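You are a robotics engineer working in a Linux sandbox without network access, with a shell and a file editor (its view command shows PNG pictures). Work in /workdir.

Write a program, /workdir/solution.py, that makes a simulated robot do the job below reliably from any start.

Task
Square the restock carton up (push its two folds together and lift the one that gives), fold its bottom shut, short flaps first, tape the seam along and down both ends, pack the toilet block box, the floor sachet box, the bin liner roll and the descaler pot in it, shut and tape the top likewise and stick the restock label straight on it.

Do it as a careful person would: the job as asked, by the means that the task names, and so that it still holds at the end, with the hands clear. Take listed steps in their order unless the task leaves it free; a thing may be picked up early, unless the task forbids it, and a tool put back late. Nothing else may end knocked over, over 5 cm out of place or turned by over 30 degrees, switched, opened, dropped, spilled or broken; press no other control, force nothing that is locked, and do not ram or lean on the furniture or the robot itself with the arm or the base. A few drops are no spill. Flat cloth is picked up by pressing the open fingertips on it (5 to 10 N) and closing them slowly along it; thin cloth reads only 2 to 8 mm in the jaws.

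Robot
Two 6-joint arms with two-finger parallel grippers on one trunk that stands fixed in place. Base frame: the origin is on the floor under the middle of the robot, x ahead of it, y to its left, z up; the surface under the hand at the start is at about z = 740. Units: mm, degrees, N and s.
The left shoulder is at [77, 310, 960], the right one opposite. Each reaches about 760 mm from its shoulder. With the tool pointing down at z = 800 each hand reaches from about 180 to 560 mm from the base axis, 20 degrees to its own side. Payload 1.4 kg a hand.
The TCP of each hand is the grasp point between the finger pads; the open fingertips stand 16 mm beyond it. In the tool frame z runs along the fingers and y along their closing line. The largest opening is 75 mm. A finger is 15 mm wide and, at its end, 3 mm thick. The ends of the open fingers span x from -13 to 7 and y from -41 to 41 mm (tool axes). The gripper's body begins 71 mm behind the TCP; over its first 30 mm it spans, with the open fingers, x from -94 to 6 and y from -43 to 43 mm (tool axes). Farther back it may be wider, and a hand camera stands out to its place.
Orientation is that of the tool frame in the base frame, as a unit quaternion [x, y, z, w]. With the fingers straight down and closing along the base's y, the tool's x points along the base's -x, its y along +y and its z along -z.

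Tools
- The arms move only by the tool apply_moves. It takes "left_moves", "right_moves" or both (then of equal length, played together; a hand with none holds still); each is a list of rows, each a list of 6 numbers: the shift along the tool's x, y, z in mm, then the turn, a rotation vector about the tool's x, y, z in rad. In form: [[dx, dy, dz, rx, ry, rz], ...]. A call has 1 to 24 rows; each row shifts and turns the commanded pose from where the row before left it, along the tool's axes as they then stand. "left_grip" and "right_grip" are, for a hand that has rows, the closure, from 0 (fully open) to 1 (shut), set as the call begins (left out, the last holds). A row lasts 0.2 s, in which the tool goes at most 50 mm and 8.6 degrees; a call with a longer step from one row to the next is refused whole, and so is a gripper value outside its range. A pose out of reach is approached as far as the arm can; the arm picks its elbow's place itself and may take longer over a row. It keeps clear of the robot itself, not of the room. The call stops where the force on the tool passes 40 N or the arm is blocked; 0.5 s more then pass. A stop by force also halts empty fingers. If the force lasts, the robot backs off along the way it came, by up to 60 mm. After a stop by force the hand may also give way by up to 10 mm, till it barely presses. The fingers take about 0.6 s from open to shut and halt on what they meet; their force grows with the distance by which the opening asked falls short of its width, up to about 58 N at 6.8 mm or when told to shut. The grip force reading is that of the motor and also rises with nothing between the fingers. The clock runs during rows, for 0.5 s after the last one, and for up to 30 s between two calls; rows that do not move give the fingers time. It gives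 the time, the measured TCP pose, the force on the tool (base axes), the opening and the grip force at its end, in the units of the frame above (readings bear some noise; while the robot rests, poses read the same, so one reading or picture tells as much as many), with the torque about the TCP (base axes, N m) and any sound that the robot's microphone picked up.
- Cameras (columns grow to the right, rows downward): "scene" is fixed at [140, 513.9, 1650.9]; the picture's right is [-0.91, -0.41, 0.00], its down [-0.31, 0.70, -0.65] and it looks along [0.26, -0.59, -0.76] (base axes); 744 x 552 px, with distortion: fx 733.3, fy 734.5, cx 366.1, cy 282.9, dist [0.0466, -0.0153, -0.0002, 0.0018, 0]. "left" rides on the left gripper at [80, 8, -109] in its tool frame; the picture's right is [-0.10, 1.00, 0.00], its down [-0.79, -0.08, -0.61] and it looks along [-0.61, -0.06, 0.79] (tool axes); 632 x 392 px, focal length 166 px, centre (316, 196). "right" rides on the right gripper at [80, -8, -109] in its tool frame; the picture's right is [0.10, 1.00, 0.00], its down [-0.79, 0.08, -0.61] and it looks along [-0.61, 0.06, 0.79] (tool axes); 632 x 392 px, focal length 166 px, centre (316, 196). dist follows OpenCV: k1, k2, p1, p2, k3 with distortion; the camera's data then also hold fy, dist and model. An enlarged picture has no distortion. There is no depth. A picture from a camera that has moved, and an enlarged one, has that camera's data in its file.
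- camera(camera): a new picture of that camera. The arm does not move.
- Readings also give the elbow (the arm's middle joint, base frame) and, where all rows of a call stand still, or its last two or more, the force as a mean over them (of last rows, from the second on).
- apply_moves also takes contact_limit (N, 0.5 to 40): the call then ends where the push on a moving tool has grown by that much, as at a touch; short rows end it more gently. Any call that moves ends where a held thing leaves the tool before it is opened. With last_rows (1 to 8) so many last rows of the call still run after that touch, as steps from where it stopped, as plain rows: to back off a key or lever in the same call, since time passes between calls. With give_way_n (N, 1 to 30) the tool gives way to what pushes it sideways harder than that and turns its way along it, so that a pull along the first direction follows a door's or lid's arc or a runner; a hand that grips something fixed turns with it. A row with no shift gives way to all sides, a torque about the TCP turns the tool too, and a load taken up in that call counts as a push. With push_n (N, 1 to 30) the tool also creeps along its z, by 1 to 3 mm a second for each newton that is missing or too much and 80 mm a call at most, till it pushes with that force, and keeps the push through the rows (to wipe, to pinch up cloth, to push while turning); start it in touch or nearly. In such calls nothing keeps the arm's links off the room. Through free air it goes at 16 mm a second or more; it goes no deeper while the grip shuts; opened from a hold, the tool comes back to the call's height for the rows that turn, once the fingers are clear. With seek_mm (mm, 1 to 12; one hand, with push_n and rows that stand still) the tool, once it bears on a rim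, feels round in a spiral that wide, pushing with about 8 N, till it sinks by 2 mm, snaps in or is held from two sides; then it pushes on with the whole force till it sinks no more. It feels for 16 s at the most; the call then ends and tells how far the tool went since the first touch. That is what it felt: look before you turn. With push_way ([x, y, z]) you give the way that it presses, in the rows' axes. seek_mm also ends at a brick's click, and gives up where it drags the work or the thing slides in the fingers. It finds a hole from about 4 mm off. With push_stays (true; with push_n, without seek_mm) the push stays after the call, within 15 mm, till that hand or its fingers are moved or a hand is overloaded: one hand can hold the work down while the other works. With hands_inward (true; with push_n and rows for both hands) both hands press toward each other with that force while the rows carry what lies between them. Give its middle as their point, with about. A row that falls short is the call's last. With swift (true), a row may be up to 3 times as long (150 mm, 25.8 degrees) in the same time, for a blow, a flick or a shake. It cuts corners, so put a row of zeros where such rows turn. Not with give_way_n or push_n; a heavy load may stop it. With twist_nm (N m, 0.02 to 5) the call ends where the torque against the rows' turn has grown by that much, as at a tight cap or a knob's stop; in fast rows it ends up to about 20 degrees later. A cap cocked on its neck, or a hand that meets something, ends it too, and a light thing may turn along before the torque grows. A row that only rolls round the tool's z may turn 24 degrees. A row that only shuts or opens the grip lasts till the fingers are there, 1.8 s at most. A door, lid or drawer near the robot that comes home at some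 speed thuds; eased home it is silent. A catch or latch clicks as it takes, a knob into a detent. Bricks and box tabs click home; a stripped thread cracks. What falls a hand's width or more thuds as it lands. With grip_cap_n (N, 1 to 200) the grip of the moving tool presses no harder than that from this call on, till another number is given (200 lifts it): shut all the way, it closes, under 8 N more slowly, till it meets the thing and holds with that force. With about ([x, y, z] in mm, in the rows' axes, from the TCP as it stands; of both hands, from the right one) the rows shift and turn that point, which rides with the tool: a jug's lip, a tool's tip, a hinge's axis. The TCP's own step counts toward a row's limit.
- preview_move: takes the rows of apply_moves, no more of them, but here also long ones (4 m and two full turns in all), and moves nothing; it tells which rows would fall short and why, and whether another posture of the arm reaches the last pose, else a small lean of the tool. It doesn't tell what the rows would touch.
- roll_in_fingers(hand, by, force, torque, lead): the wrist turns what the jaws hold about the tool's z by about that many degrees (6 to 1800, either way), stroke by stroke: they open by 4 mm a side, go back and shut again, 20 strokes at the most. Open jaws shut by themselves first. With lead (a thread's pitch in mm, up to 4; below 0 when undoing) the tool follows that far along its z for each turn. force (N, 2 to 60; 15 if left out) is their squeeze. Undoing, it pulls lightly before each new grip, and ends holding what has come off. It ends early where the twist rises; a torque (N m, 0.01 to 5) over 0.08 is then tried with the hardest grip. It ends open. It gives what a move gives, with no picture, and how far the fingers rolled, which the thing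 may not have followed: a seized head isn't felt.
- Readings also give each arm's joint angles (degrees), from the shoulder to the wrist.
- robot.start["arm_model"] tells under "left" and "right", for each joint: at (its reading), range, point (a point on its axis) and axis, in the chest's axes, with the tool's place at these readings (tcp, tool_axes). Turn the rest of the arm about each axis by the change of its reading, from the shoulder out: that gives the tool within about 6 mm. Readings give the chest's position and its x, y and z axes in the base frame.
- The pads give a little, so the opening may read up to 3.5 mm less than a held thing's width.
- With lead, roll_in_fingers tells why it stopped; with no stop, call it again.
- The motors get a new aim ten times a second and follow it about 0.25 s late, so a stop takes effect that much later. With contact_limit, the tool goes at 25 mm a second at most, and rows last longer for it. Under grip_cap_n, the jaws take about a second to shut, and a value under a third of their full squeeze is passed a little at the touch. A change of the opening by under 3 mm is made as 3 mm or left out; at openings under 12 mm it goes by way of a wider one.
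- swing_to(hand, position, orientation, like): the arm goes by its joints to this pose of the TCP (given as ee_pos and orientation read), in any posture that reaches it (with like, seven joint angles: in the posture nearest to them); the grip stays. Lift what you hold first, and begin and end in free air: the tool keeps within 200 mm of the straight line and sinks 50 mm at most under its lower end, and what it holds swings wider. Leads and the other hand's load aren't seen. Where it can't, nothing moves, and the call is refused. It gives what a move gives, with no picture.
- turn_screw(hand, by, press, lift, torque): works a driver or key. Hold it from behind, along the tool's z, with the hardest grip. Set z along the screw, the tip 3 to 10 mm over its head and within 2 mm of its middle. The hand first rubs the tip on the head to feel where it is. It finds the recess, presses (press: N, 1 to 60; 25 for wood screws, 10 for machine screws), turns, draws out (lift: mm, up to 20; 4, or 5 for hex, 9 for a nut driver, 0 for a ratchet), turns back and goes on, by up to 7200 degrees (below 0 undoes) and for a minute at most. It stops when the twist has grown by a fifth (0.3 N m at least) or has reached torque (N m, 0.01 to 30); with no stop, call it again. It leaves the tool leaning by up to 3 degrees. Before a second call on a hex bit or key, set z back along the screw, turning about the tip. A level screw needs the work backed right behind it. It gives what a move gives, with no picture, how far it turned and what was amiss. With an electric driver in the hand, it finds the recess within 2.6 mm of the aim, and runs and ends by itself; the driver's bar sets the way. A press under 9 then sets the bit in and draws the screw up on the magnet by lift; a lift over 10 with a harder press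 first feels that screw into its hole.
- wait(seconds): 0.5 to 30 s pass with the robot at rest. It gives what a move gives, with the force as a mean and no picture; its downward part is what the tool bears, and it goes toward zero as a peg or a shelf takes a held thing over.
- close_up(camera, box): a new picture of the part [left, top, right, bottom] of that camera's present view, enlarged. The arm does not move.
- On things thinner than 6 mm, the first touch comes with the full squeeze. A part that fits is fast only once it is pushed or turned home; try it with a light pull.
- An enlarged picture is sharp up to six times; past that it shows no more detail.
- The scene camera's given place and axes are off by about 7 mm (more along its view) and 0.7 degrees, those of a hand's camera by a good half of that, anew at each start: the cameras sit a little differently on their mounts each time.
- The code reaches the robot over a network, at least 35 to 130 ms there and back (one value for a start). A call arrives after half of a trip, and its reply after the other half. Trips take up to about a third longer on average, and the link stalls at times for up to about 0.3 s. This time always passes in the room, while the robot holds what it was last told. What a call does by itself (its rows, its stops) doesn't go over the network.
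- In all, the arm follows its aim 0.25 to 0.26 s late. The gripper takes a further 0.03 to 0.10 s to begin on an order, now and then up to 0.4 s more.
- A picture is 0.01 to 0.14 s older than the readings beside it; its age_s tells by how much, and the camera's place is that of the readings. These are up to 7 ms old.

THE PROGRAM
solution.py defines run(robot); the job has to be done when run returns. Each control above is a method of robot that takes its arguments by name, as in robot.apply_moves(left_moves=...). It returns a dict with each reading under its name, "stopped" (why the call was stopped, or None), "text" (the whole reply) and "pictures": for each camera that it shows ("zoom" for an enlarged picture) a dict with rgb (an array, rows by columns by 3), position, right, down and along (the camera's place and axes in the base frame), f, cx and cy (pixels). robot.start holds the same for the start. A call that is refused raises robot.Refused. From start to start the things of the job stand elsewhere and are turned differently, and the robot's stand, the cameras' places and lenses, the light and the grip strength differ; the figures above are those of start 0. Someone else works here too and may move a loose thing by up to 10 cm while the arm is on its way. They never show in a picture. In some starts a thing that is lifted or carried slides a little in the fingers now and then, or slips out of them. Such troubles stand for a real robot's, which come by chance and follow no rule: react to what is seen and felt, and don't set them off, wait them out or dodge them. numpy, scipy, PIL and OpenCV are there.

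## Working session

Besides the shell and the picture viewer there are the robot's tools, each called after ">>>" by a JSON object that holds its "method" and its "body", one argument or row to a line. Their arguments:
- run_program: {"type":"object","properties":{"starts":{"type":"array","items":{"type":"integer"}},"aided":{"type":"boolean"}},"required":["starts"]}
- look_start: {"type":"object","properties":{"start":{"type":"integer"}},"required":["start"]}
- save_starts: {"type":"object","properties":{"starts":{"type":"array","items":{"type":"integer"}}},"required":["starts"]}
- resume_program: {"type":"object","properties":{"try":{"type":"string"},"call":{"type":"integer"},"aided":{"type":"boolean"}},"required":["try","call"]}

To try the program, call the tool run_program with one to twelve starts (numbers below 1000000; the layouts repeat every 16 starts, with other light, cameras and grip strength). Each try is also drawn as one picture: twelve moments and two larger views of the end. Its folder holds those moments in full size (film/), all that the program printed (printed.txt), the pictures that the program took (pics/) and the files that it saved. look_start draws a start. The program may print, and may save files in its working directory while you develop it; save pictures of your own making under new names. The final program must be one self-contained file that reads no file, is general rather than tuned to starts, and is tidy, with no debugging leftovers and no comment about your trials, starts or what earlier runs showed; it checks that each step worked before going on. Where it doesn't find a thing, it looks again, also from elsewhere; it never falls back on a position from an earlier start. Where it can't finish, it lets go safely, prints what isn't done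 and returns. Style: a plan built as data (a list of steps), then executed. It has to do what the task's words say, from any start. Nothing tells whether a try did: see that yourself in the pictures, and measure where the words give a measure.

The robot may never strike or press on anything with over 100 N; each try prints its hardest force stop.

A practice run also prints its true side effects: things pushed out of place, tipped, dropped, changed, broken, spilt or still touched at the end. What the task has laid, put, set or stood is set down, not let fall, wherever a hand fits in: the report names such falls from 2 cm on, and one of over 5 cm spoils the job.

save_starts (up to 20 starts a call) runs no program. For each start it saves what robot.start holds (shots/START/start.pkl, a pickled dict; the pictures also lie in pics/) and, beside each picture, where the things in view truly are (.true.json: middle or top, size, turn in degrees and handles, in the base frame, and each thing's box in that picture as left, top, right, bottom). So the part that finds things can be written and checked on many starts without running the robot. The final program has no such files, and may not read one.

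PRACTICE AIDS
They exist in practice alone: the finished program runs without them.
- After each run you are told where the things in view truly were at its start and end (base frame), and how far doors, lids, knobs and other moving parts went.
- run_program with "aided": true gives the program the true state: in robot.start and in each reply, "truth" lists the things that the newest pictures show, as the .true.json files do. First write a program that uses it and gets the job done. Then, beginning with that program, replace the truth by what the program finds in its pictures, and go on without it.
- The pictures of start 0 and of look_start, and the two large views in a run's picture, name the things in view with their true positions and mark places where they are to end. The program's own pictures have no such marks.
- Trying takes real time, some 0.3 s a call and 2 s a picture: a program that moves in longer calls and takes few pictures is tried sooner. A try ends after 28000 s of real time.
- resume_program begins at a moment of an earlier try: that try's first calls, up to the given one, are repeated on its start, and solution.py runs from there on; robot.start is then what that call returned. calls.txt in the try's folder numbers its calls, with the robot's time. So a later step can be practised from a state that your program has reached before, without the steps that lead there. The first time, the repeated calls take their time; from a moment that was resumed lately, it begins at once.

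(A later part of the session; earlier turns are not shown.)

```bash
cd /workdir && cat job.py | sed -n 1,340p
```

```text
from scene import *


class Opening(Carrying):
    """Making room, squaring the carton up and turning it."""

    @staticmethod
    def beside(path, point, way):
        """Where a fingertip comes in, presses at a point of a thing that goes along a path, and leaves;
        and the ways in which it presses. The path rests for two moments at either end."""
        ways, back, over = path[:, :3, :3] @ way, np.zeros((len(path), 1)), np.zeros((len(path), 1))
        back[[0, 1, -2, -1]], over[[0, -1]] = 19, 30
        return place(path, point) - back * ways + over * UP, ways

    def clamp(self, tracks, ways, force, width=0):
        """Take a thing between the hands, lead it along their tracks and let it go."""
        left, right = self.arms
        self.gather([tracks[left][0], tracks[right][0]], (width, 0))
        self.move({arm: track[1:3] for arm, track in tracks.items()}, mm=9)
        spans = []
        for k in range(2, len(tracks[left]) - 2):
            self.move({arm: track[k] for arm, track in tracks.items()}, {arm: force * ways[arm][k] for arm in tracks}, mm=13, deg=4)
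            spans.append(np.linalg.norm(left.tip - right.tip))
            if k % 2: self.watch(f'clamped {spans[-1]:.0f}', 650, (left.tip + right.tip) / 2)
            if spans[-1] < spans[0] - 8 - force:
                raise Failed('the carton has slipped from between the hands')
        self.move({arm: [arm.now, shifted(arm.now, (track[-2] - track[-3])[:3, 3]), shifted(arm.now, (track[-1] - track[-3])[:3, 3])]
                   for arm, track in tracks.items()}, dict.fromkeys(tracks, np.zeros((3, 3))), mm=10)

    def shove(self, name, goal, choices, force, steep):
        """Slide a thing over the table between two fingertips. Each choice gives a point and a way to press for each hand."""
        path = np.array([between(self.at[name], goal, t) for t in np.linspace(-0.5, 1.5, 9).clip(0, 1)])
        room, plans = [[*TRUNK, *self.room(name), *self.shape(T)] for T in path], []
        for grips in choices:
            tracks, ways, scores = {}, {}, []
            others = [block(pose(point), (150, 150, 2000)) for point in place(path, grips[1][0])]
            for arm, grip in zip(self.arms, grips):
                points, ways[arm] = self.beside(path, *grip)
                bite = ways[arm] @ STANCES[:, :, 2].T + 0.35 * (ways[arm] @ STANCES[:, :, 0].T).clip(None, 0)
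                tracks[arm], score = arm.stroke(points, [near + [other] for near, other in zip(room, others)], arm.hand(0, 20),
                                                4 * unit(ways[arm] - steep * UP) @ STANCES[:, :, 2].T - 1e5 * (bite < -0.1))
                others = [arm.body(T, 0, 55) for T in tracks[arm]]
                scores.append(score)
            plans.append((min(scores), tracks, ways))
        score, tracks, ways = max(plans, key=lambda plan: plan[0])
        self.note('shove', 'both', 'score', score)
        if score <= 0:
            raise Failed(f'the hands cannot reach to slide the {name}')
        self.clamp(tracks, ways, force)
        self.at[name] = goal
        self.look(name, 50, 20)

    def move_carton(self, goal):
        self.shove('carton', goal, [[([side * (LONG / 2 + 5), 50, 10], [-side, 0, 0]) for side in (1, -1)]], 6, 0.6)

    def move_flat(self, goal):
        folds = [[([FOLD_A + 4, y, -1], [-1, 0, 0]), ([FOLD_C - 4, y, -1], [1, 0, 0])] for y in (30, -45, 110)]
        flaps = [[([x, 139 * side, -1], [0, -side, 0]) for side in sides] for x in (50, -85) for sides in ((1, -1), (-1, 1))]
        self.shove('flat carton', goal, folds + flaps, 3.5, 2.2)

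    def squaring(self, flat):
        """For each hand: the best track along which to open a flat carton, the point that does it, and its score."""
        along, near = flat[:3, 0], flat[:3, 1]
        inward, away, flip = grid([24, 30, 36, 43], np.arange(-10, 51, 6), [1, -1])
        arc = np.array([0, 30, 60, 90, 115, 140])
        paths = {self.left: [[FOLD_A + 12, 0, 60], [FOLD_A + 12, 0, 1], [FOLD_A - 5, 0, 1]],
                 self.right: np.r_[[[FOLD_C - 22, 0, 60], [FOLD_C - 22, 0, 0]], np.c_[FOLD_B - 175 * cos(arc), 0 * arc, 7 + 165 * sin(arc)]]}
        plans = {}
        for arm, path in paths.items():
            way = -UP - arm.side * np.outer(np.tan(np.radians(inward)), along) - np.outer(np.tan(np.radians(away)), near)
            point = TIP - np.outer(flip, [0, 20, 0]) * (arm is self.right)
            tracks = pose(place(flat, path), axes(way, flip[:, None] * near)[:, None], point[:, None])
            scores = arm.rate(tracks, [[*TRUNK, *self.room('flat carton')]] * len(path), arm.hand(40 * (arm is self.right), 35))
            liking = -np.abs(away - 16) / 80 - np.abs(inward - (43 if arm is self.left else 30)) / 25
            k = np.argmax(np.where(scores > 0, scores.clip(None, 1) + liking, scores - 9))
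            plans[arm] = tracks[k], point[k], min(scores[k], (arm.strength(tracks[k, 1], -arm.side * along) - 14) / 3.5)
        return plans

    def choose_station(self):
        """The spot nearest to the arms' favourite where the carton has room to stand and turn."""
        spots = np.transpose(grid(np.arange(400, 490, 10), np.arange(-190, -80, 10), [TABLE + 20]))
        lack = (140 - self.inside(spots)).clip(0) + (185 - clearance(spots[:, None] + [NONE, 40 * UP], 0, self.room('flat carton')[1:])).clip(0)
        self.station = spots[np.argmin(2 * lack + np.linalg.norm(spots[:, :2] - STATION, axis=1)), :2]

    def squaring_place(self):
        """The pose nearest to the flat carton's own at which both hands reach its folds well."""
        flat = self.at['flat carton']
        x, y, turn = grid(*[np.arange(-200, 201, 25)] * 2, np.arange(-45, 46, 15))
        poses = pose(flat[:3, 3] + np.c_[x, y, 0 * x], spin(UP, turn) @ flat[:3, :3])
        rim = dotted(rectangle(FOLD_C, FOLD_A, -136, 136, 4), 60)[0]
        here, there, room = place(flat, rim), place(poses, rim), self.room('flat carton')[1:]
        away, gap = np.linalg.norm(there - here, axis=-1).mean(1), clearance(here, 0, room)
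        free = np.all([clearance(here + t * (there - here), 0, room) > min(30, gap + 30 * t) for t in (0.25, 0.5, 0.75, 1)], 0)
        free = free & (self.inside(there).min(1) > -20) | (away < 1)
        for goal in poses[free][np.argsort(away[free])]:
            if min(score for _, _, score in self.squaring(goal).values()) > (0.5 if np.allclose(goal, flat) else 1.1):
                return goal
        raise Failed('there is no place to square the carton up')

    def clear_goods(self, flats):
        """Move the goods that lie where the flat carton or the opened one needs room, or that it would shut in."""
        keep_out = self.keep_out() + [block(flat, (440, 300, 200), [-80, 0, 0]) for flat in flats]
        with self.without('flat carton', *GOODS):
            keep_out += [arm.body(plan[0][1], 40, 15) for arm, plan in self.squaring(flats[-1]).items()]
            guns = [T for T in (self.at['tape gun'], self.gun_readying()[3]) if T is not None]
        keep_out += [(place(T, GUN[:, :3]), GUN[:, 3] + 32) for T in guns]
        box = self.facing(self.station, UPRIGHT, PACKING)
        for name in [*GOODS] * 2:
            later = max(self.on_table(arm, name, self.at[name][None], self.grips(name)[0], carton(box, Form(lower=SHUT))).max()
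                        for arm in self.arms)
            if self.intrusion(name, keep_out) > 5 or later < 0.2:
                way = self.staging(name, box, keep_out, 0.45)
                if way[0] > 0.12:
                    self.carry(name, *way)

    def make_room(self):
        """Choose where the carton is to stand, clear the goods from there and slide the flat carton within reach."""
        if 'carton' in self.at:
            return
        if self.attempt > 1:
            self.ready_gun()
        for _ in range(3):
            with self.without(*GOODS):
                self.choose_station()
                flat, goal = self.at['flat carton'], self.squaring_place()
            self.note('station', self.station, 'flat', step(flat, goal))
            self.clear_goods([between(flat, goal, t) for t in np.linspace(0, 1, 4)])
            if np.allclose(goal, flat):
                break
            self.move_flat(goal)
        self.choose_station()

    def square_up(self):
        """Push the two folds together, lift the one that gives, and bend the walls over till they stay square."""
        left, right = self.arms
        if 'carton' in self.at:
            return
        plans = self.squaring(self.at['flat carton'])
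        self.note('square', 'both', 'score', min(plan[2] for plan in plans.values()))
        if min(score for _, _, score in plans.values()) < 0.25:
            raise Failed('the hands cannot reach the folds')
        self.gather([track[0] for track, _, _ in plans.values()], (0, 40))
        self.confirm('flat carton')
        flat, right.point = self.at['flat carton'], plans[right][1]
        along = flat[:3, 0]

        def to(arm, point):
            return pose(point, plans[arm][0][0, :3, :3], arm.point)

        def arc(angles, lower=0):
            angles, lower = np.asarray(angles), np.asarray(lower)
            return to(right, fold + np.outer(172 - 172 * cos(angles) - 0.5 * lower, along) + np.outer(172 * sin(angles) - lower, UP))

        def squeeze(force, track):
            track = np.reshape(track, (-1, 4, 4))
            self.move({left: [left.aim] * len(track), right: track}, {left: -force * along - 8 * UP, right: force * along}, mm=4)
            if np.linalg.norm(right.working - place(right.aim, right.point)) > 12 + force:
                raise Failed('a fingertip has slipped off its fold')
            return np.linalg.norm(left.working - right.working)

        spots = {left: place(flat, [FOLD_A + 11, 0, 0]), right: place(flat, [FOLD_C - 16, 0, 0])}
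        self.move({arm: to(arm, spot + np.outer([25, 8], UP)) for arm, spot in spots.items()}, mm=10)
        self.move({arm: to(arm, spot) for arm, spot in spots.items()}, dict.fromkeys(self.arms, -2 * UP), mm=3)
        table = right.working[2]
        self.note('table', left.working, right.working)
        if max(table, left.working[2]) > TABLE + 12:
            raise Failed('a fingertip has not come down on the table')
        self.move({left: to(left, left.working), right: to(right, right.working + 6 * UP)}, {left: -8 * UP, right: NONE})
        fold = np.r_[(left.working - (FOLD_A - FOLD_C + 4) * along)[:2], table + 5]
        self.go(right, to(right, fold), mm=4)
        self.go(right, to(right, fold + 3 * along), push=3 * along, mm=4)
        fold, hardest, miss = right.working - 1.5 * along, min(24, *[arm.strength(arm.now, -arm.side * along) for arm in self.arms]), 0
        hook = np.outer([-10, -12, -10, -4, 2], along) + np.outer([4, 24, 0, 0, 0], UP)
        for rise in np.array([7.2, 8.2, 6.3, 9]) - 0.8 * (self.attempt % 3):
            fold[2] = table + rise
            for _ in range(8):
                self.go(right, to(right, fold + hook - miss * UP), push=np.zeros((5, 3)), mm=6)
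                self.note(rise, right.working - fold, 'miss', miss)
                if abs(right.working[2] - fold[2]) < 0.8:
                    break
                miss += 0.75 * (right.working[2] - fold[2])
            squeeze(4, right.aim)
            shut = squeeze(10, to(right, right.working - 1.5 * along + UP))
            squeeze(hardest, shifted(right.aim, 10 * UP))
            self.go(right, arc([8, 14]), mm=4)
            span = squeeze(10, arc([22, 30]))
            self.watch('lifted', 600, flat[:3, 3] - 85 * along)
            self.note(shut, span)
            if span < shut - 7:
                break
            squeeze(4, arc([20, 10, 0]))
        else:
            raise Failed('the flat carton does not give')
        flat = shifted(flat, along * ((left.working - flat[:3, 3]) @ along - FOLD_A))
        angles = np.arange(35, 91, 5)
        forces = np.interp(angles, [35, 60, 90], [7, 4, 3])[:, None] * along
        self.move({left: [left.aim] * len(angles), right: arc(angles, np.interp(angles, [35, 80], [0, 20]))},
                  {left: -forces - 6 * UP, right: forces - 3 * UP}, mm=15)
        self.move({left: left.aim, right: right.aim}, {left: NONE, right: along - 12 * UP})
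        del self.at['flat carton']
        self.box = pose(place(flat, [-15, 0, WIDE / 2]), axes(flat[:3, 1], along))
        self.go(left, shifted(left.aim, 25 * along + 30 * UP))
        self.park(left)
        self.watch('pressed', 600, flat[:3, 3] + 80 * UP)
        self.go(right, shifted(arc(np.arange(95, 141, 5), 18), -10 * along), push=-5 * UP, mm=10)
        self.watch('over', 600, flat[:3, 3] + 80 * UP)
        self.go(right, shifted(arc(np.arange(135, 84, -5), 18), -10 * along), push=-2 * UP, mm=15)
        self.go(right, [shifted(right.aim, 25 * UP - 8 * along), shifted(right.aim, 55 * UP - 50 * along)], push=NONE, mm=12)
        right.point = TIP
        self.box, self.form = shifted(self.box, -30 * along), Form(corner=80)
        self.look('carton', 50, 15)

    def stand_up(self, height, turn):
        """Tip the carton, which lies open toward the robot, upright by its upper long flap."""
        arm, start, goal = self.right, self.box, self.facing(self.station, height, turn)
        if start[2, 2] > 0.5:
            return
        edge = np.array([0, WIDE / 2 + 2, TABLE - goal[2, 3]])
        here = pose(place(start, edge), start[:3, :3])
        there = pose(place(goal, edge), goal[:3, :3] @ spin([1, 0, 0], -90))
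        pivots = np.array([here] * 4 + [shifted(here, 22 * UP), shifted(there, 22 * UP)] + [there] * 5)
        skew, flip = grid(np.arange(-45, 46, 15), [1, -1])
        corners = np.transpose(grid([-122, 122], [-87], [edge[2], 50]))
        plans = []
        for tip, top in zip(*grid([28, 36, 45], [62, 70, 80, 90])):
            angles = np.r_[0, 0, tip / 2, tip, tip, 50, 50, top, (top + 90) / 2, 90, 90]
            boxes = pivots @ pose(NONE, spin([1, 0, 0], angles), edge)
            loose = spin([-1, 0, 0], angles - angles.clip(tip, top))
            jaws = loose @ (spin([0, 1, 0], skew) @ axes(-UP, flip[:, None] * [1, 0, 0]))[:, None]
            tracks = boxes @ pose([-WIDE / 2 * cos(self.form.corner), -WIDE / 2, RIM[3] + 62], jaws)
            tracks[:, [0, -1]] = tracks[:, [0, -1]] @ pose(-55 * UP)
            scores = arm.rate(tracks, [[*TRUNK, *self.room(), *self.shape(T)[:-2]] for T in boxes], arm.hand(50))
            scores = np.minimum(scores, 0.5 + clearance(place(boxes, corners), 0, self.room()[1:]).min() / 30)
            merit = np.where(scores > 0, scores.clip(None, 0.8) - np.abs(skew) / 200 + (tip + top) / 150, scores - 9)
            plans.append((merit.max(), tracks[merit.argmax()], top))
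        merit, track, top = max(plans, key=lambda plan: plan[0])
        self.note('stand up', 'right', 'score', merit, 'top', top, 'z', track[0, :3, 2].round(1))
        if merit < -1:
            raise Failed('the right hand cannot reach to stand the carton up')
        self.park(self.left)
        self.reach(arm, track[0], 60)
        track[:5] = self.confirm('carton', [arm]) @ track[:5]
        self.go(arm, track[1:4], mm=11)
        self.pinch(arm)
        self.watch('pinched')
        self.maybe = [(goal, self.form)]
        self.go(arm, track[4:7], mm=15, deg=4)
        self.go(arm, track[7], mm=10, deg=3)
        self.watch('tipped')
        self.go(arm, arm.aim, width=18)
        self.go(arm, track[8:10], mm=10)
        self.go(arm, arm.aim, width=44)
        self.go(arm, shifted(track[10], 10 * UP), mm=14)
        self.box, self.maybe = goal, [(goal @ pose(edge, spin([1, 0, 0], -90), edge), self.form)]
        self.look('carton', 40, 15)
        if self.box[2, 2] < 0.5:
            raise Failed('the carton has fallen back')

    def turn_over(self):
        """Clamp the carton by its end walls, close to the near side so that its weight helps, give it
        a quarter turn and set it down on its side."""
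        left, right = self.arms
        if self.box[2, 2] < 0.5:
            return
        start, form, axis = self.box @ pose(NONE, spin([1, 0, 0], 180)), Form(lower=SHUT), np.array([0, -56, 9])
        goal = self.facing(self.station + [30, 0], TABLE, 85)
        roll, height, part = np.transpose([(0, 127, 0)] * 3 + [(6, 160, 0.1), (22, 190, 0.25), (45, 202, 0.35), (68, 200, 0.45),
                                                              (90, 182, 0.55)] + [(90, 141, 1)] * 3)
        spots = place(start, axis) + part[:, None] * (goal[:3, 3] - place(start, axis))
        turns = spin(UP, wrap(heading(goal[:3, 0]) - heading(start[:3, 0])) * (2 * part).clip(0, 1)) @ spin(start[:3, 0], roll)
        path = pose(np.c_[spots[:, :2], TABLE + height], turns @ start[:3, :3], axis)
        swept = [[block(T, (LONG + BOARD, 330, 330), [0, 0, 25])] for T in path]
        (drives, inward), (pivots, outward) = (self.beside(path, axis + [side * (LONG / 2 + 5), 0, 0], [-side, 0, 0]) for side in (1, -1))
        twist, first, last = grid(np.arange(0, 360, 15), np.arange(-40, 51, 10), np.arange(-40, 51, 10))
        across = (turns @ (spin(start[:3, 0], twist) @ UP)[:, None, :, None])[..., 0]
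        lean = (first[:, None] + (last - first)[:, None] * roll / 90)[..., None]
        jaws = axes(cos(lean) * inward - sin(lean) * across, across)
        tracks = {left: self.best(left, pose(drives, jaws, TIP), swept, left.hand(30, 20), 'turn the carton'),
                  right: self.stroke(right, pivots, swept, right.hand(0, 20), 'turn the carton', 3 * outward @ STANCES[:, :, 2].T)}
        self.maybe = [(path[-1], form)]
        self.clamp(tracks, {left: inward, right: outward}, 8, 30)
        self.maybe, self.box, self.form = [(self.box, self.form)], path[-1], form
        self.watch('set down')
        self.look('carton', 50, 15)
        if self.box[2, 2] > 0.5:
            raise Failed('the carton has not turned')


class Closing(Opening):
    """Folding and taping the upper end of the carton."""

    def flap_point(self, k, angles, radii, along=0):
        """Where a fingertip lies on the outside of an upper flap at these angles, and the flap's outward normals."""
        frames = self.box @ flap_frame(k, angles)
        return place(frames, [5, along, 0]) + np.reshape(radii, (-1, 1)) * frames[:, :3, 2], frames[:, :3, 0]

    def bears(self, arm, what):
        """Check that a hand which presses on the flaps has come down to the carton's top, and no farther."""
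        self.note('bears', arm.name, place(np.linalg.inv(self.box), arm.tip) - TOP * UP)
        if not -22 < arm.tip[2] - self.box[2, 3] - TOP < 22:
            raise Failed(f'{what} not lie flat')

    def fold_short(self):
        """Bend both short flaps in, so far that they spring back to lie nearly flat. The fingertips
        press toward the sharper corners, which brings a skewed carton square."""
        if self.form.upper[2]:
            return
        angles = np.r_[-15, np.linspace(0, 124, 10)]
        shapes = [self.shape(upper=(max(a, 0) + 10, max(a, 0) + 10, 0, 0), corner=90) for a in angles]
        tracks, pushes = {}, {}
        for k, arm in enumerate(self.arms):
            beyond = block(self.box, (300, 300, 2000), [-arm.side * 130, 0, 0])
            points, normals = self.flap_point(k, angles, np.interp(angles, [0, 90], [70, 64]), 2.4 * (90 - self.form.corner))
            others = [[self.left.body(T, 0)] for T in tracks[self.left]] if k else [[beyond]] * len(angles)
            tracks[arm] = self.stroke(arm, points, [s + o for s, o in zip(shapes, others)], arm.hand(0, 30), 'fold a short flap')
            pushes[arm] = -normals * np.interp(angles, [0, 15, 60, 100], [0, 3.5, 7, 5])[:, None]
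        self.gather([track[0] for track in tracks.values()], (0, 0))
        self.move({arm: track[1:] for arm, track in tracks.items()}, {arm: f[1:] for arm, f in pushes.items()}, mm=8)
        self.watch('short in')
        lowest = max(arm.tip[2] for arm in self.arms) - self.box[2, 3]
        self.move({arm: shifted(arm.aim, 75 * UP + 10 * arm.side * self.box[:3, 0]) for arm in self.arms}, dict.fromkeys(self.arms, NONE), mm=15)
        self.reform(upper=(65, 65, 0, 0), corner=90)
        self.watch('free')
        self.note('short flaps', lowest)
        if lowest > TOP:
            raise Failed('a short flap has not gone down')
        self.look('carton')

    def pinch_track(self, k, angles, boxes, others):
        """Poses in which the left hand holds the end of a long flap at these angles; first and last stand back."""
        side = 1 if k == 2 else -1
        skew, flip = grid(np.arange(30, 91, 10), [1, -1])
        jaws = spin([side, 0, 0], skew) @ axes(-UP, flip[:, None] * [0, 1, 0])
        tracks = boxes @ flap_frame(k, np.array(angles)) @ pose([0, -100 * side, 64], jaws)[:, None]
        tracks[:, [0, -1]] = tracks[:, [0, -1]] @ pose(-60 * UP)
        shapes = [self.shape(T, upper=(90, 90, *self.form.upper[2:])) for T in boxes]
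        shapes = [shape[:3 * k + 1] + shape[3 * k + 2:] + more for shape, more in zip(shapes, others)]
        return self.best(self.left, tracks, shapes, self.left.hand(24, 20), 'bend a long flap')

    def bend_near(self):
```

```bash
cd /workdir && cat job.py | sed -n 340,680p
```

```text
    def bend_near(self):
        """Hold both short flaps down with the right hand while the left bends the near flap over them
        and draws the carton round by it."""
        left, right, box = self.left, self.right, self.box
        if self.form.upper[2]:
            return
        goal = self.facing(self.station, box[2, 3], TAPING)
        head = np.arange(-20, 21, 5)
        bar = pose(place(box, [56, -15, RIM[0] + 2]), leaning(heading(box[:3, 0]) + head, 39, 180), TIP)
        bar = self.best(right, shifted(bar[:, None], np.outer([50, 0], UP)), [self.shape(upper=(115, 115, 0, -60))] * 2,
                        right.hand(0, 20), 'hold the short flaps', -np.abs(head) / 20)
        boxes = np.array([box] * 6 + [between(box, goal, 0.5)] + [goal] * 3)
        track = self.pinch_track(2, [0, 0, 20, 38, 66, 38, 38, 38, 57, 57], boxes, [[right.body(bar[1], 0)]] * 4 + [[]] * 6)
        self.gather([track[0], bar[0]], (50, 0))
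        self.go(left, track[1], mm=15)
        self.pinch(left)
        self.go(left, track[1], push=-7 * UP)
        self.go(right, bar[1], push=-3 * UP, mm=8)
        self.watch('barred')
        self.go(left, track[2:4], push=-6 * UP, mm=6, deg=3)
        self.go(right, shifted(bar[1] @ pose(-20 * UP), 80 * UP), push=NONE, mm=12)
        self.go(left, track[4], push=-5 * UP, mm=6, deg=3)
        self.reform(upper=(88, 88, 55, 0))
        self.watch('bent')
        self.go(left, track[5], push=NONE, mm=8, deg=4)
        self.box, self.maybe = goal, [(box, self.form)]
        self.go(left, track[6:8], mm=10, deg=3)
        self.go(left, track[8], push=-5 * UP, mm=6, deg=3)
        self.watch('turned')
        self.look('carton', 40, 20, [right])

    def shut_near(self):
        """Press the near flap shut with the right hand, once the carton stands as taping needs it."""
        left, right = self.arms
        goal = self.facing(self.station, self.box[2, 3], TAPING)
        self.note('off goal', step(goal, self.box) * [1, 1, 1, 57, 57, 57])
        if np.linalg.norm(step(goal, self.box) * [1, 1, 0, 0, 0, 200]) > 45:
            self.let_go()
            self.move_carton(goal)
        angles = np.r_[30, 45, 57, 70, 80, 90]
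        points, normals = self.flap_point(2, angles, 64, 70)
        forces = -normals * np.array([0, 0, 3, 5, 6, 9])[:, None]
        shapes = [self.shape(upper=(90, 90, max(a, 55) + 8, self.form.upper[3])) + [left.body()] for a in angles]
        track = self.stroke(right, points, shapes, right.hand(0, 20), 'fold a long flap')
        self.reach(right, track[0], 0)
        self.go(right, track[1:3], push=forces[1:3], mm=8)
        if left.push.any():
            self.go(left, left.aim, push=NONE, width=30)
            self.go(left, left.aim @ pose(-60 * UP), mm=12)
        self.go(right, track[3:], push=forces[3:], mm=8)
        self.watch('near shut')
        self.bears(right, 'the near flap does')
        self.reform(upper=(90, 90, 90, self.form.upper[3]))
        self.look('carton', arms=[left])

    def bend_far(self):
        """Bend the far flap in with the left hand, far enough to stay leaning."""
        left, right = self.arms
        if self.form.upper[3]:
            return
        track = self.pinch_track(3, [0, 0, 25, 50, 70, 50, 36, 36], np.array([self.box] * 8), [[right.body()]] * 8)
        self.reach(left, track[0], 50)
        self.go(left, track[1], mm=15)
        self.pinch(left)
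        self.go(left, track[2:5], push=np.outer([-5, -5, -5], UP), mm=6, deg=3)
        self.reform(upper=(90, 90, 90, 36))
        self.watch('bent')
        self.go(left, track[5:7], push=NONE, mm=8, deg=4)
        self.go(left, left.aim, width=30)
        self.go(left, track[7], mm=12)

    def shut_far(self):
        """Shut the far flap with the open left hand, which then bears on both sides of the seam."""
        left, right, box = self.left, self.right, self.box
        angles = np.r_[10, 30, 45, 60, 75, 90]
        points, normals = self.flap_point(3, angles, 64, 85)
        tilt, flip = grid(np.arange(0, 61, 10), [0, 180])
        tracks = pose(points + 22 * box[:3, 1] - 2 * normals, leaning(heading(box[:3, 0]) + 180, tilt, flip)[:, None], TIP)
        track = self.best(left, tracks, [self.shape(upper=SHUT) + [right.body()]] * 6, left.hand(44, 25), 'hold the flaps')
        self.reach(left, track[0], 44)
        self.go(left, track[1:], push=-normals[1:] * np.array([0, 2.5, 5, 6.5, 10])[:, None], mm=8)
        self.move({left: left.aim, right: right.aim}, {left: -15 * UP, right: NONE})
        self.go(right, shifted(right.aim, 40 * UP), mm=12)
        self.watch('held')
        self.bears(left, 'the long flaps do')
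        self.reform(upper=SHUT)
        self.look('carton', arms=[right])

    def roll(self, frame, path, hold, cant=0):
        """Lead the gun's roller along rows of (x, z, lean, push along the seam, push down), while the left
        hand keeps the carton where it is. Returns how often the tape was heard to unroll."""
        left, right, seam = self.left, self.right, frame[:3, 0]
        x, z, lean, along, down = np.transpose(path)
        self.move({right: gun_pose(frame, x, z, lean, cant) @ TAPING_GRIP, left: [left.aim] * len(x)},
                  {right: np.outer(along, seam) - np.outer(down, UP), left: -np.outer(0.65 * along, seam) - hold * UP}, mm=7, deg=3)
        self.roller(path[-1])
        if np.linalg.norm(right.working - place(right.aim, right.point)) > 28:
            raise Failed('the roller is stuck')
        return self.heard.count('rip')

    def hold_aside(self):
        """Move the left hand from the seam to where it holds the carton out of the tape gun's way."""
        left, right, box = self.left, self.right, self.box
        ahead = [(10, 10, 95), (60, 10, 110), (112, 10, 128), (144, 0, 145), (134, -20, 155), (134, -62, 155), (140, -60, 115)]
        bodies = [right.body(gun_pose(box, *row) @ TAPING_GRIP, berth=70) for row in ahead]
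        x, k = grid([20, 60, 95], np.flatnonzero(STANCES[:, 2, 2] < -0.5))
        spots = pose(place(box, np.c_[x, 0 * x - 55, 0 * x + TOP + 2]), STANCES[k], TIP)
        hold = self.best(left, spots[:, None], [self.shape() + bodies], left.hand(0, 30), 'hold the carton', -x / 200)[0]
        self.go(left, left.aim, push=NONE)
        self.go(left, shifted(left.aim, 25 * UP + 10 * box[:3, 0]), mm=10)
        self.reach(left, shifted(hold, 25 * UP), 0)
        self.go(left, hold, mm=8)
        self.go(left, hold, push=-8 * UP)
        self.watch('half')

    def tape(self):
        """Roll one strip up the near end wall, along the seam and down the far end wall, and cut it there."""
        left, right, box = self.left, self.right, self.box
        self.fetch('tape gun', right, TAPING_GRIP)
        right.point = place(np.linalg.inv(TAPING_GRIP), NONE)
        self.reach(right, gun_pose(box, -165, -66, 80) @ TAPING_GRIP)
        self.roll(box, [(-135, -66, 80, 0, 0), (-133, -66, 80, 5, 0)], 15)
        frame = box @ pose([place(np.linalg.inv(box), right.working)[0] + 133, 0, 0])
        near = self.roll(frame, [(-133, -7, 80, 5, -0.8)], 15)
        if not near:
            raise Failed('the tape does not take on the end wall')
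        self.roll(frame, [(-135, -7, 80, 0, 0), (-141, 0, 82, 0, 0), (-139, 20, 85, 0, 0), (-128, 28, 88, 0, 0), (-111, 28, 90, 0, 0)], 15)
        along = self.roll(frame, [(-111, 14, 90, 0, 1), (-111, 11, 90, 0, 7)], 12)
        frame = frame @ pose([0, 0, place(np.linalg.inv(box), right.working)[2] - TOP - 11])
        along += self.roll(frame, [(-60, 11, 92, 0.5, 7)], 12) + self.roll(frame, [(10, 11, 95, 0.5, 7)], 12)
        self.hold_aside()
        along += self.roll(frame, [(112, 11, 128, 0.5, 7)], 8)
        self.roll(frame, [(112, 12, 130, 0, 0), (120, 24, 134, 0, 0), (140, 20, 140, 0, 0), (150, 2, 148, 0, 0), (148, -16, 155, 0, 0)], 12, 3)
        far = self.roll(frame, [(136, -16, 155, 0, 0), (134, -16, 155, -4.5, 0)], 15, 3)
        frame = frame @ pose([place(np.linalg.inv(frame), right.working)[0] - 134, 0, 0])
        far += self.roll(frame, [(134, -66, 155, -4.5, 0.5)], 15, 3)
        self.note('rips', near, along, far)
        for lean in (130, 122, 114):
            self.roll(frame, [(max(136, 122 + 12 * cos(lean) + 28.6 * sin(lean)), -64, lean, -4.5, 0)], 15)
            if 'snap' in self.heard:
                break
        self.roll(frame, [(140, -62, lean, 0, 0), (160, -50, 125, 0, 0), (165, 35, 115, 0, 0)], 5)
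        self.go(left, left.aim, push=NONE)
        self.go(left, shifted(left.aim, 40 * UP), mm=10)
        self.reform(taped=True)
        self.watch('taped')
        self.park(left)
        self.set_down()
        views = self.look('carton', 40, 15)
        self.watch('taped2', 400)
        seam = self.shows(views, place(self.box, dotted(rectangle(-115, 115, -8, 8, TOP), 10)[0]), 'orange')
        self.note('seam', seam)
        if seam < 0.6 or not far:
            raise Failed('the tape does not cover the seam and both ends')


class Job(Closing):
    """The whole job."""

    def labelling(self, box):
        """The best way to lay the label on the carton at this pose: its score, the arm and the grip."""
        tilt, skew, flip = grid([15, 22, 29, 36], np.arange(-45, 46, 15), [1, -1])
        grips = pose([0, -44, 0], spin(UP, skew) @ axes(np.c_[0 * tilt, cos(tilt), -sin(tilt)], flip[:, None] * [1, 0, 0]), TIP)
        picks, puts, ways = self.at['label'] @ grips, box @ LABEL_PLACE @ grips, []
        room = [[*TRUNK, *self.room(), *self.shape(box)]] * 3
        for arm in self.arms:
            scores = np.minimum(*[arm.rate(np.stack([T @ pose(-50 * UP), T, shifted(T, 70 * UP)], 1), room, arm.hand(width, bare))
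                                  for T, width, bare in ((picks, 24, 30), (puts, 10, 50))])
            scores = np.where(scores > 0, scores.clip(None, 0.9) - np.abs(skew) / 100 - np.abs(tilt - 25) / 100, scores - 1)
            ways.append((scores.max(), arm, grips[scores.argmax()]))
        return max(ways, key=lambda way: way[0])

    def present(self):
        """Move the carton to where a hand can lay the label on it."""
        x, y, turn = grid([-40, 0, 40], [-80, -40, 0], [75, 90, 105])
        boxes = pose(np.c_[self.station + np.c_[x, y], 0 * x + UPRIGHT], spin(UP, turn))
        rim = place(boxes, dotted(rectangle(-122, 122, -87, 87, 0), 60)[0])
        boxes = boxes[(clearance(rim, 0, self.room()[1:]) > 20) & (self.inside(rim).min(1) > 0)]
        merits = [self.labelling(box)[0] - np.linalg.norm(step(self.box, box) * [1, 1, 1, 0, 0, 100]) / 600 for box in boxes]
        if merits and max(merits) > self.labelling(self.box)[0] + 0.1:
            self.move_carton(boxes[np.argmax(merits)])

    def peel_label(self):
        """Pinch the label by its free end and lift it off its feeder."""
        if self.label:
            return
        score, arm, grip = self.labelling(self.box)
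        self.note('label', arm.name, 'score', score, grip[:3, 2])
        if score < -1:
            raise Failed('no hand can bring the label to the carton')
        self.park(self.other(arm))
        self.reach(arm, self.at['label'] @ grip @ pose(-50 * UP), 26)
        self.confirm('label', [arm])
        pick = self.at['label'] @ grip
        self.go(arm, pick, mm=10)
        self.settle(arm, place(pick, TIP))
        self.go(arm, arm.aim, width=0)
        self.watch('pinched', 300, pick[:3, 3], arm.name)
        self.go(arm, shifted(pick, 95 * UP), mm=6)
        self.watch('peeled', 300, arm.tip, arm.name)
        points = place(self.at['label'], filled(LABEL))
        left_behind = self.shows(self.glance(points, arms=[arm]), points, 'white')
        self.note('left behind', left_behind)
        if left_behind > 0.7:
            raise Failed('the label is still on its feeder')
        x, y = grid([-30, 0, 30], [0, 30])
        arm.held = np.c_[place(np.linalg.inv(grip), np.c_[x, y - 10, -25 - y]), np.full(6, 22)]
        self.label = arm, grip

    def dabbing(self, arm, points, others):
        """The best track in which a fingertip comes down on these points of the label, and its score."""
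        points = place(self.box @ LABEL_PLACE, np.c_[points, np.zeros(len(points))])
        stances = STANCES[STANCES[:, 2, 2] < -0.5]
        tracks = pose(points, stances[:, None], TIP)
        scores = arm.rate(tracks, [[*TRUNK, *self.room(), *self.shape(), *others]] * len(points), arm.hand(0, 30))
        scores = np.where(scores > 0, scores.clip(None, 1) - stances[:, 2, 2], scores)
        self.note('dab', arm.name, 'score', scores.max(), stances[scores.argmax(), :, 2])
        return tracks[scores.argmax()], scores.max()

    def press(self, arm, T):
        self.go(arm, [shifted(T, 22 * UP), shifted(T, 6 * UP)], mm=16)
        self.go(arm, [T, T], push=np.outer([2, 7], -UP))

    def lift(self, arm):
        self.go(arm, [arm.aim, shifted(arm.aim, 22 * UP)], push=np.zeros((2, 3)), mm=11)

    def lay_label(self):
        """Bring the label's hanging end down on the carton first, lay the rest after it, and hold it
        down with the other hand while the fingers come off its glue."""
        if not self.label:
            return
        arm, grip = self.label
        helper, droop = self.other(arm), np.array([60, 44, 33, 22, 11, 0])
        way = self.box @ LABEL_PLACE @ pose(np.c_[0 * droop, 97 - 97 * cos(droop.clip(0, 44)), 105 * sin(droop)]) @ grip
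        self.reach(arm, way[0])
        self.watch('over', 400)
        arm.held = NOTHING
        self.go(arm, way[1:], mm=6)
        self.go(arm, arm.aim, push=-3 * UP)
        self.watch('laid', 400)
        track, score = self.dabbing(helper, [(0, 30)], [arm.body(width=12, berth=60)])
        if score > 0:
            self.reach(helper, shifted(track[0], 22 * UP), 0)
            self.press(helper, track[0])
        self.go(arm, arm.aim, push=NONE, width=12)
        self.label = None
        self.watch('opened', 400)
        self.go(arm, [way[-1] @ pose(-25 * UP), way[-1] @ pose(-60 * UP)], mm=6)
        self.watch('let go', 400)
        self.lift(helper)

    def smooth_label(self):
        """Press the label down all over, and see that it lies on the carton's top."""
        self.clear()
        self.look('carton')
        points = [(0, 0), (24, -38), (-24, -38), (-24, 0), (-24, 38), (24, 38), (24, 0)]
        arm, (track, score) = max(((arm, self.dabbing(arm, points, [])) for arm in self.arms), key=lambda way: way[1][1])
        if score <= 0:
            raise Failed('no hand can reach the label')
        self.reach(arm, shifted(track[0], 22 * UP), 0)
        for T in track:
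            self.press(arm, T)
            self.lift(arm)
        self.watch('dabbed', 400)
        T, shares, _ = MODELS['stuck label'].fit(self.look('carton'), self.box @ LABEL_PLACE, 30, 20)
        off = step(self.box @ LABEL_PLACE, T)
        self.note('stuck', off[:2], np.degrees(off[5]), shares * 100)
        if shares[0] < 0.6:
            raise Failed('the label is not on the carton')
        if abs(np.degrees(off[5])) > 8:
            print(f'The label is stuck {abs(np.degrees(off[5])):.0f} degrees askew.')


class Step(NamedTuple):
    what: str
    action: Callable
    args: tuple = ()
    back: int = 0       # how many earlier steps a failure undoes


def closing(end):
    return [Step('lay the tape gun ready', Job.ready_gun),
            Step(f'fold the short {end} flaps in', Job.fold_short),
            Step(f'bend the near {end} flap over them', Job.bend_near, back=1),
            Step(f'shut the near {end} flap', Job.shut_near),
            Step(f'bend the far {end} flap', Job.bend_far, back=1),
            Step(f'shut the far {end} flap', Job.shut_far, back=2),
            Step(f'tape the {end}', Job.tape, back=6)]


PLAN = [Step('find the things', Job.take_stock),
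        Step('make room for the carton', Job.make_room),
        Step('square the carton up', Job.square_up, back=1),
        Step('stand it bottom up', Job.stand_up, (ON_FLAPS, FOLDING)),
        *closing('bottom'),
        Step('lay the carton on its side', Job.turn_over),
        Step('stand it on its bottom', Job.stand_up, (UPRIGHT, PACKING)),
        *[Step(f'pack the {name}', Job.pack, (name,)) for name in GOODS],
        *closing('top'),
        Step('put the tape gun back', Job.return_gun),
        Step('turn the carton for the label', Job.present),
        Step('peel the label off', Job.peel_label),
        Step('lay the label on the carton', Job.lay_label),
        Step('press the label down', Job.smooth_label),
        Step('draw the hands clear', Job.clear)]
TRIES = 5


def execute(job, k=0):
    failures = [0] * len(PLAN)
    while k < len(PLAN):
        what, action, args, back = PLAN[k]
        job.attempt = failures[k]
        job.begin(k, what)
        try:
            action(job, *args)
            k += 1
        except (Failed, job.robot.Refused) as trouble:
            print(f'Could not {what}: {trouble}.')
            job.trouble(trouble)
            failures[k] += 1
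            job.recover()
            if failures[k] == TRIES:
                print('Not done: ' + '; '.join(later.what for later in PLAN[k:]) + '.')
                return
            k -= back
    print('The job is done.')


def run(robot):
    execute(Job(robot))
```

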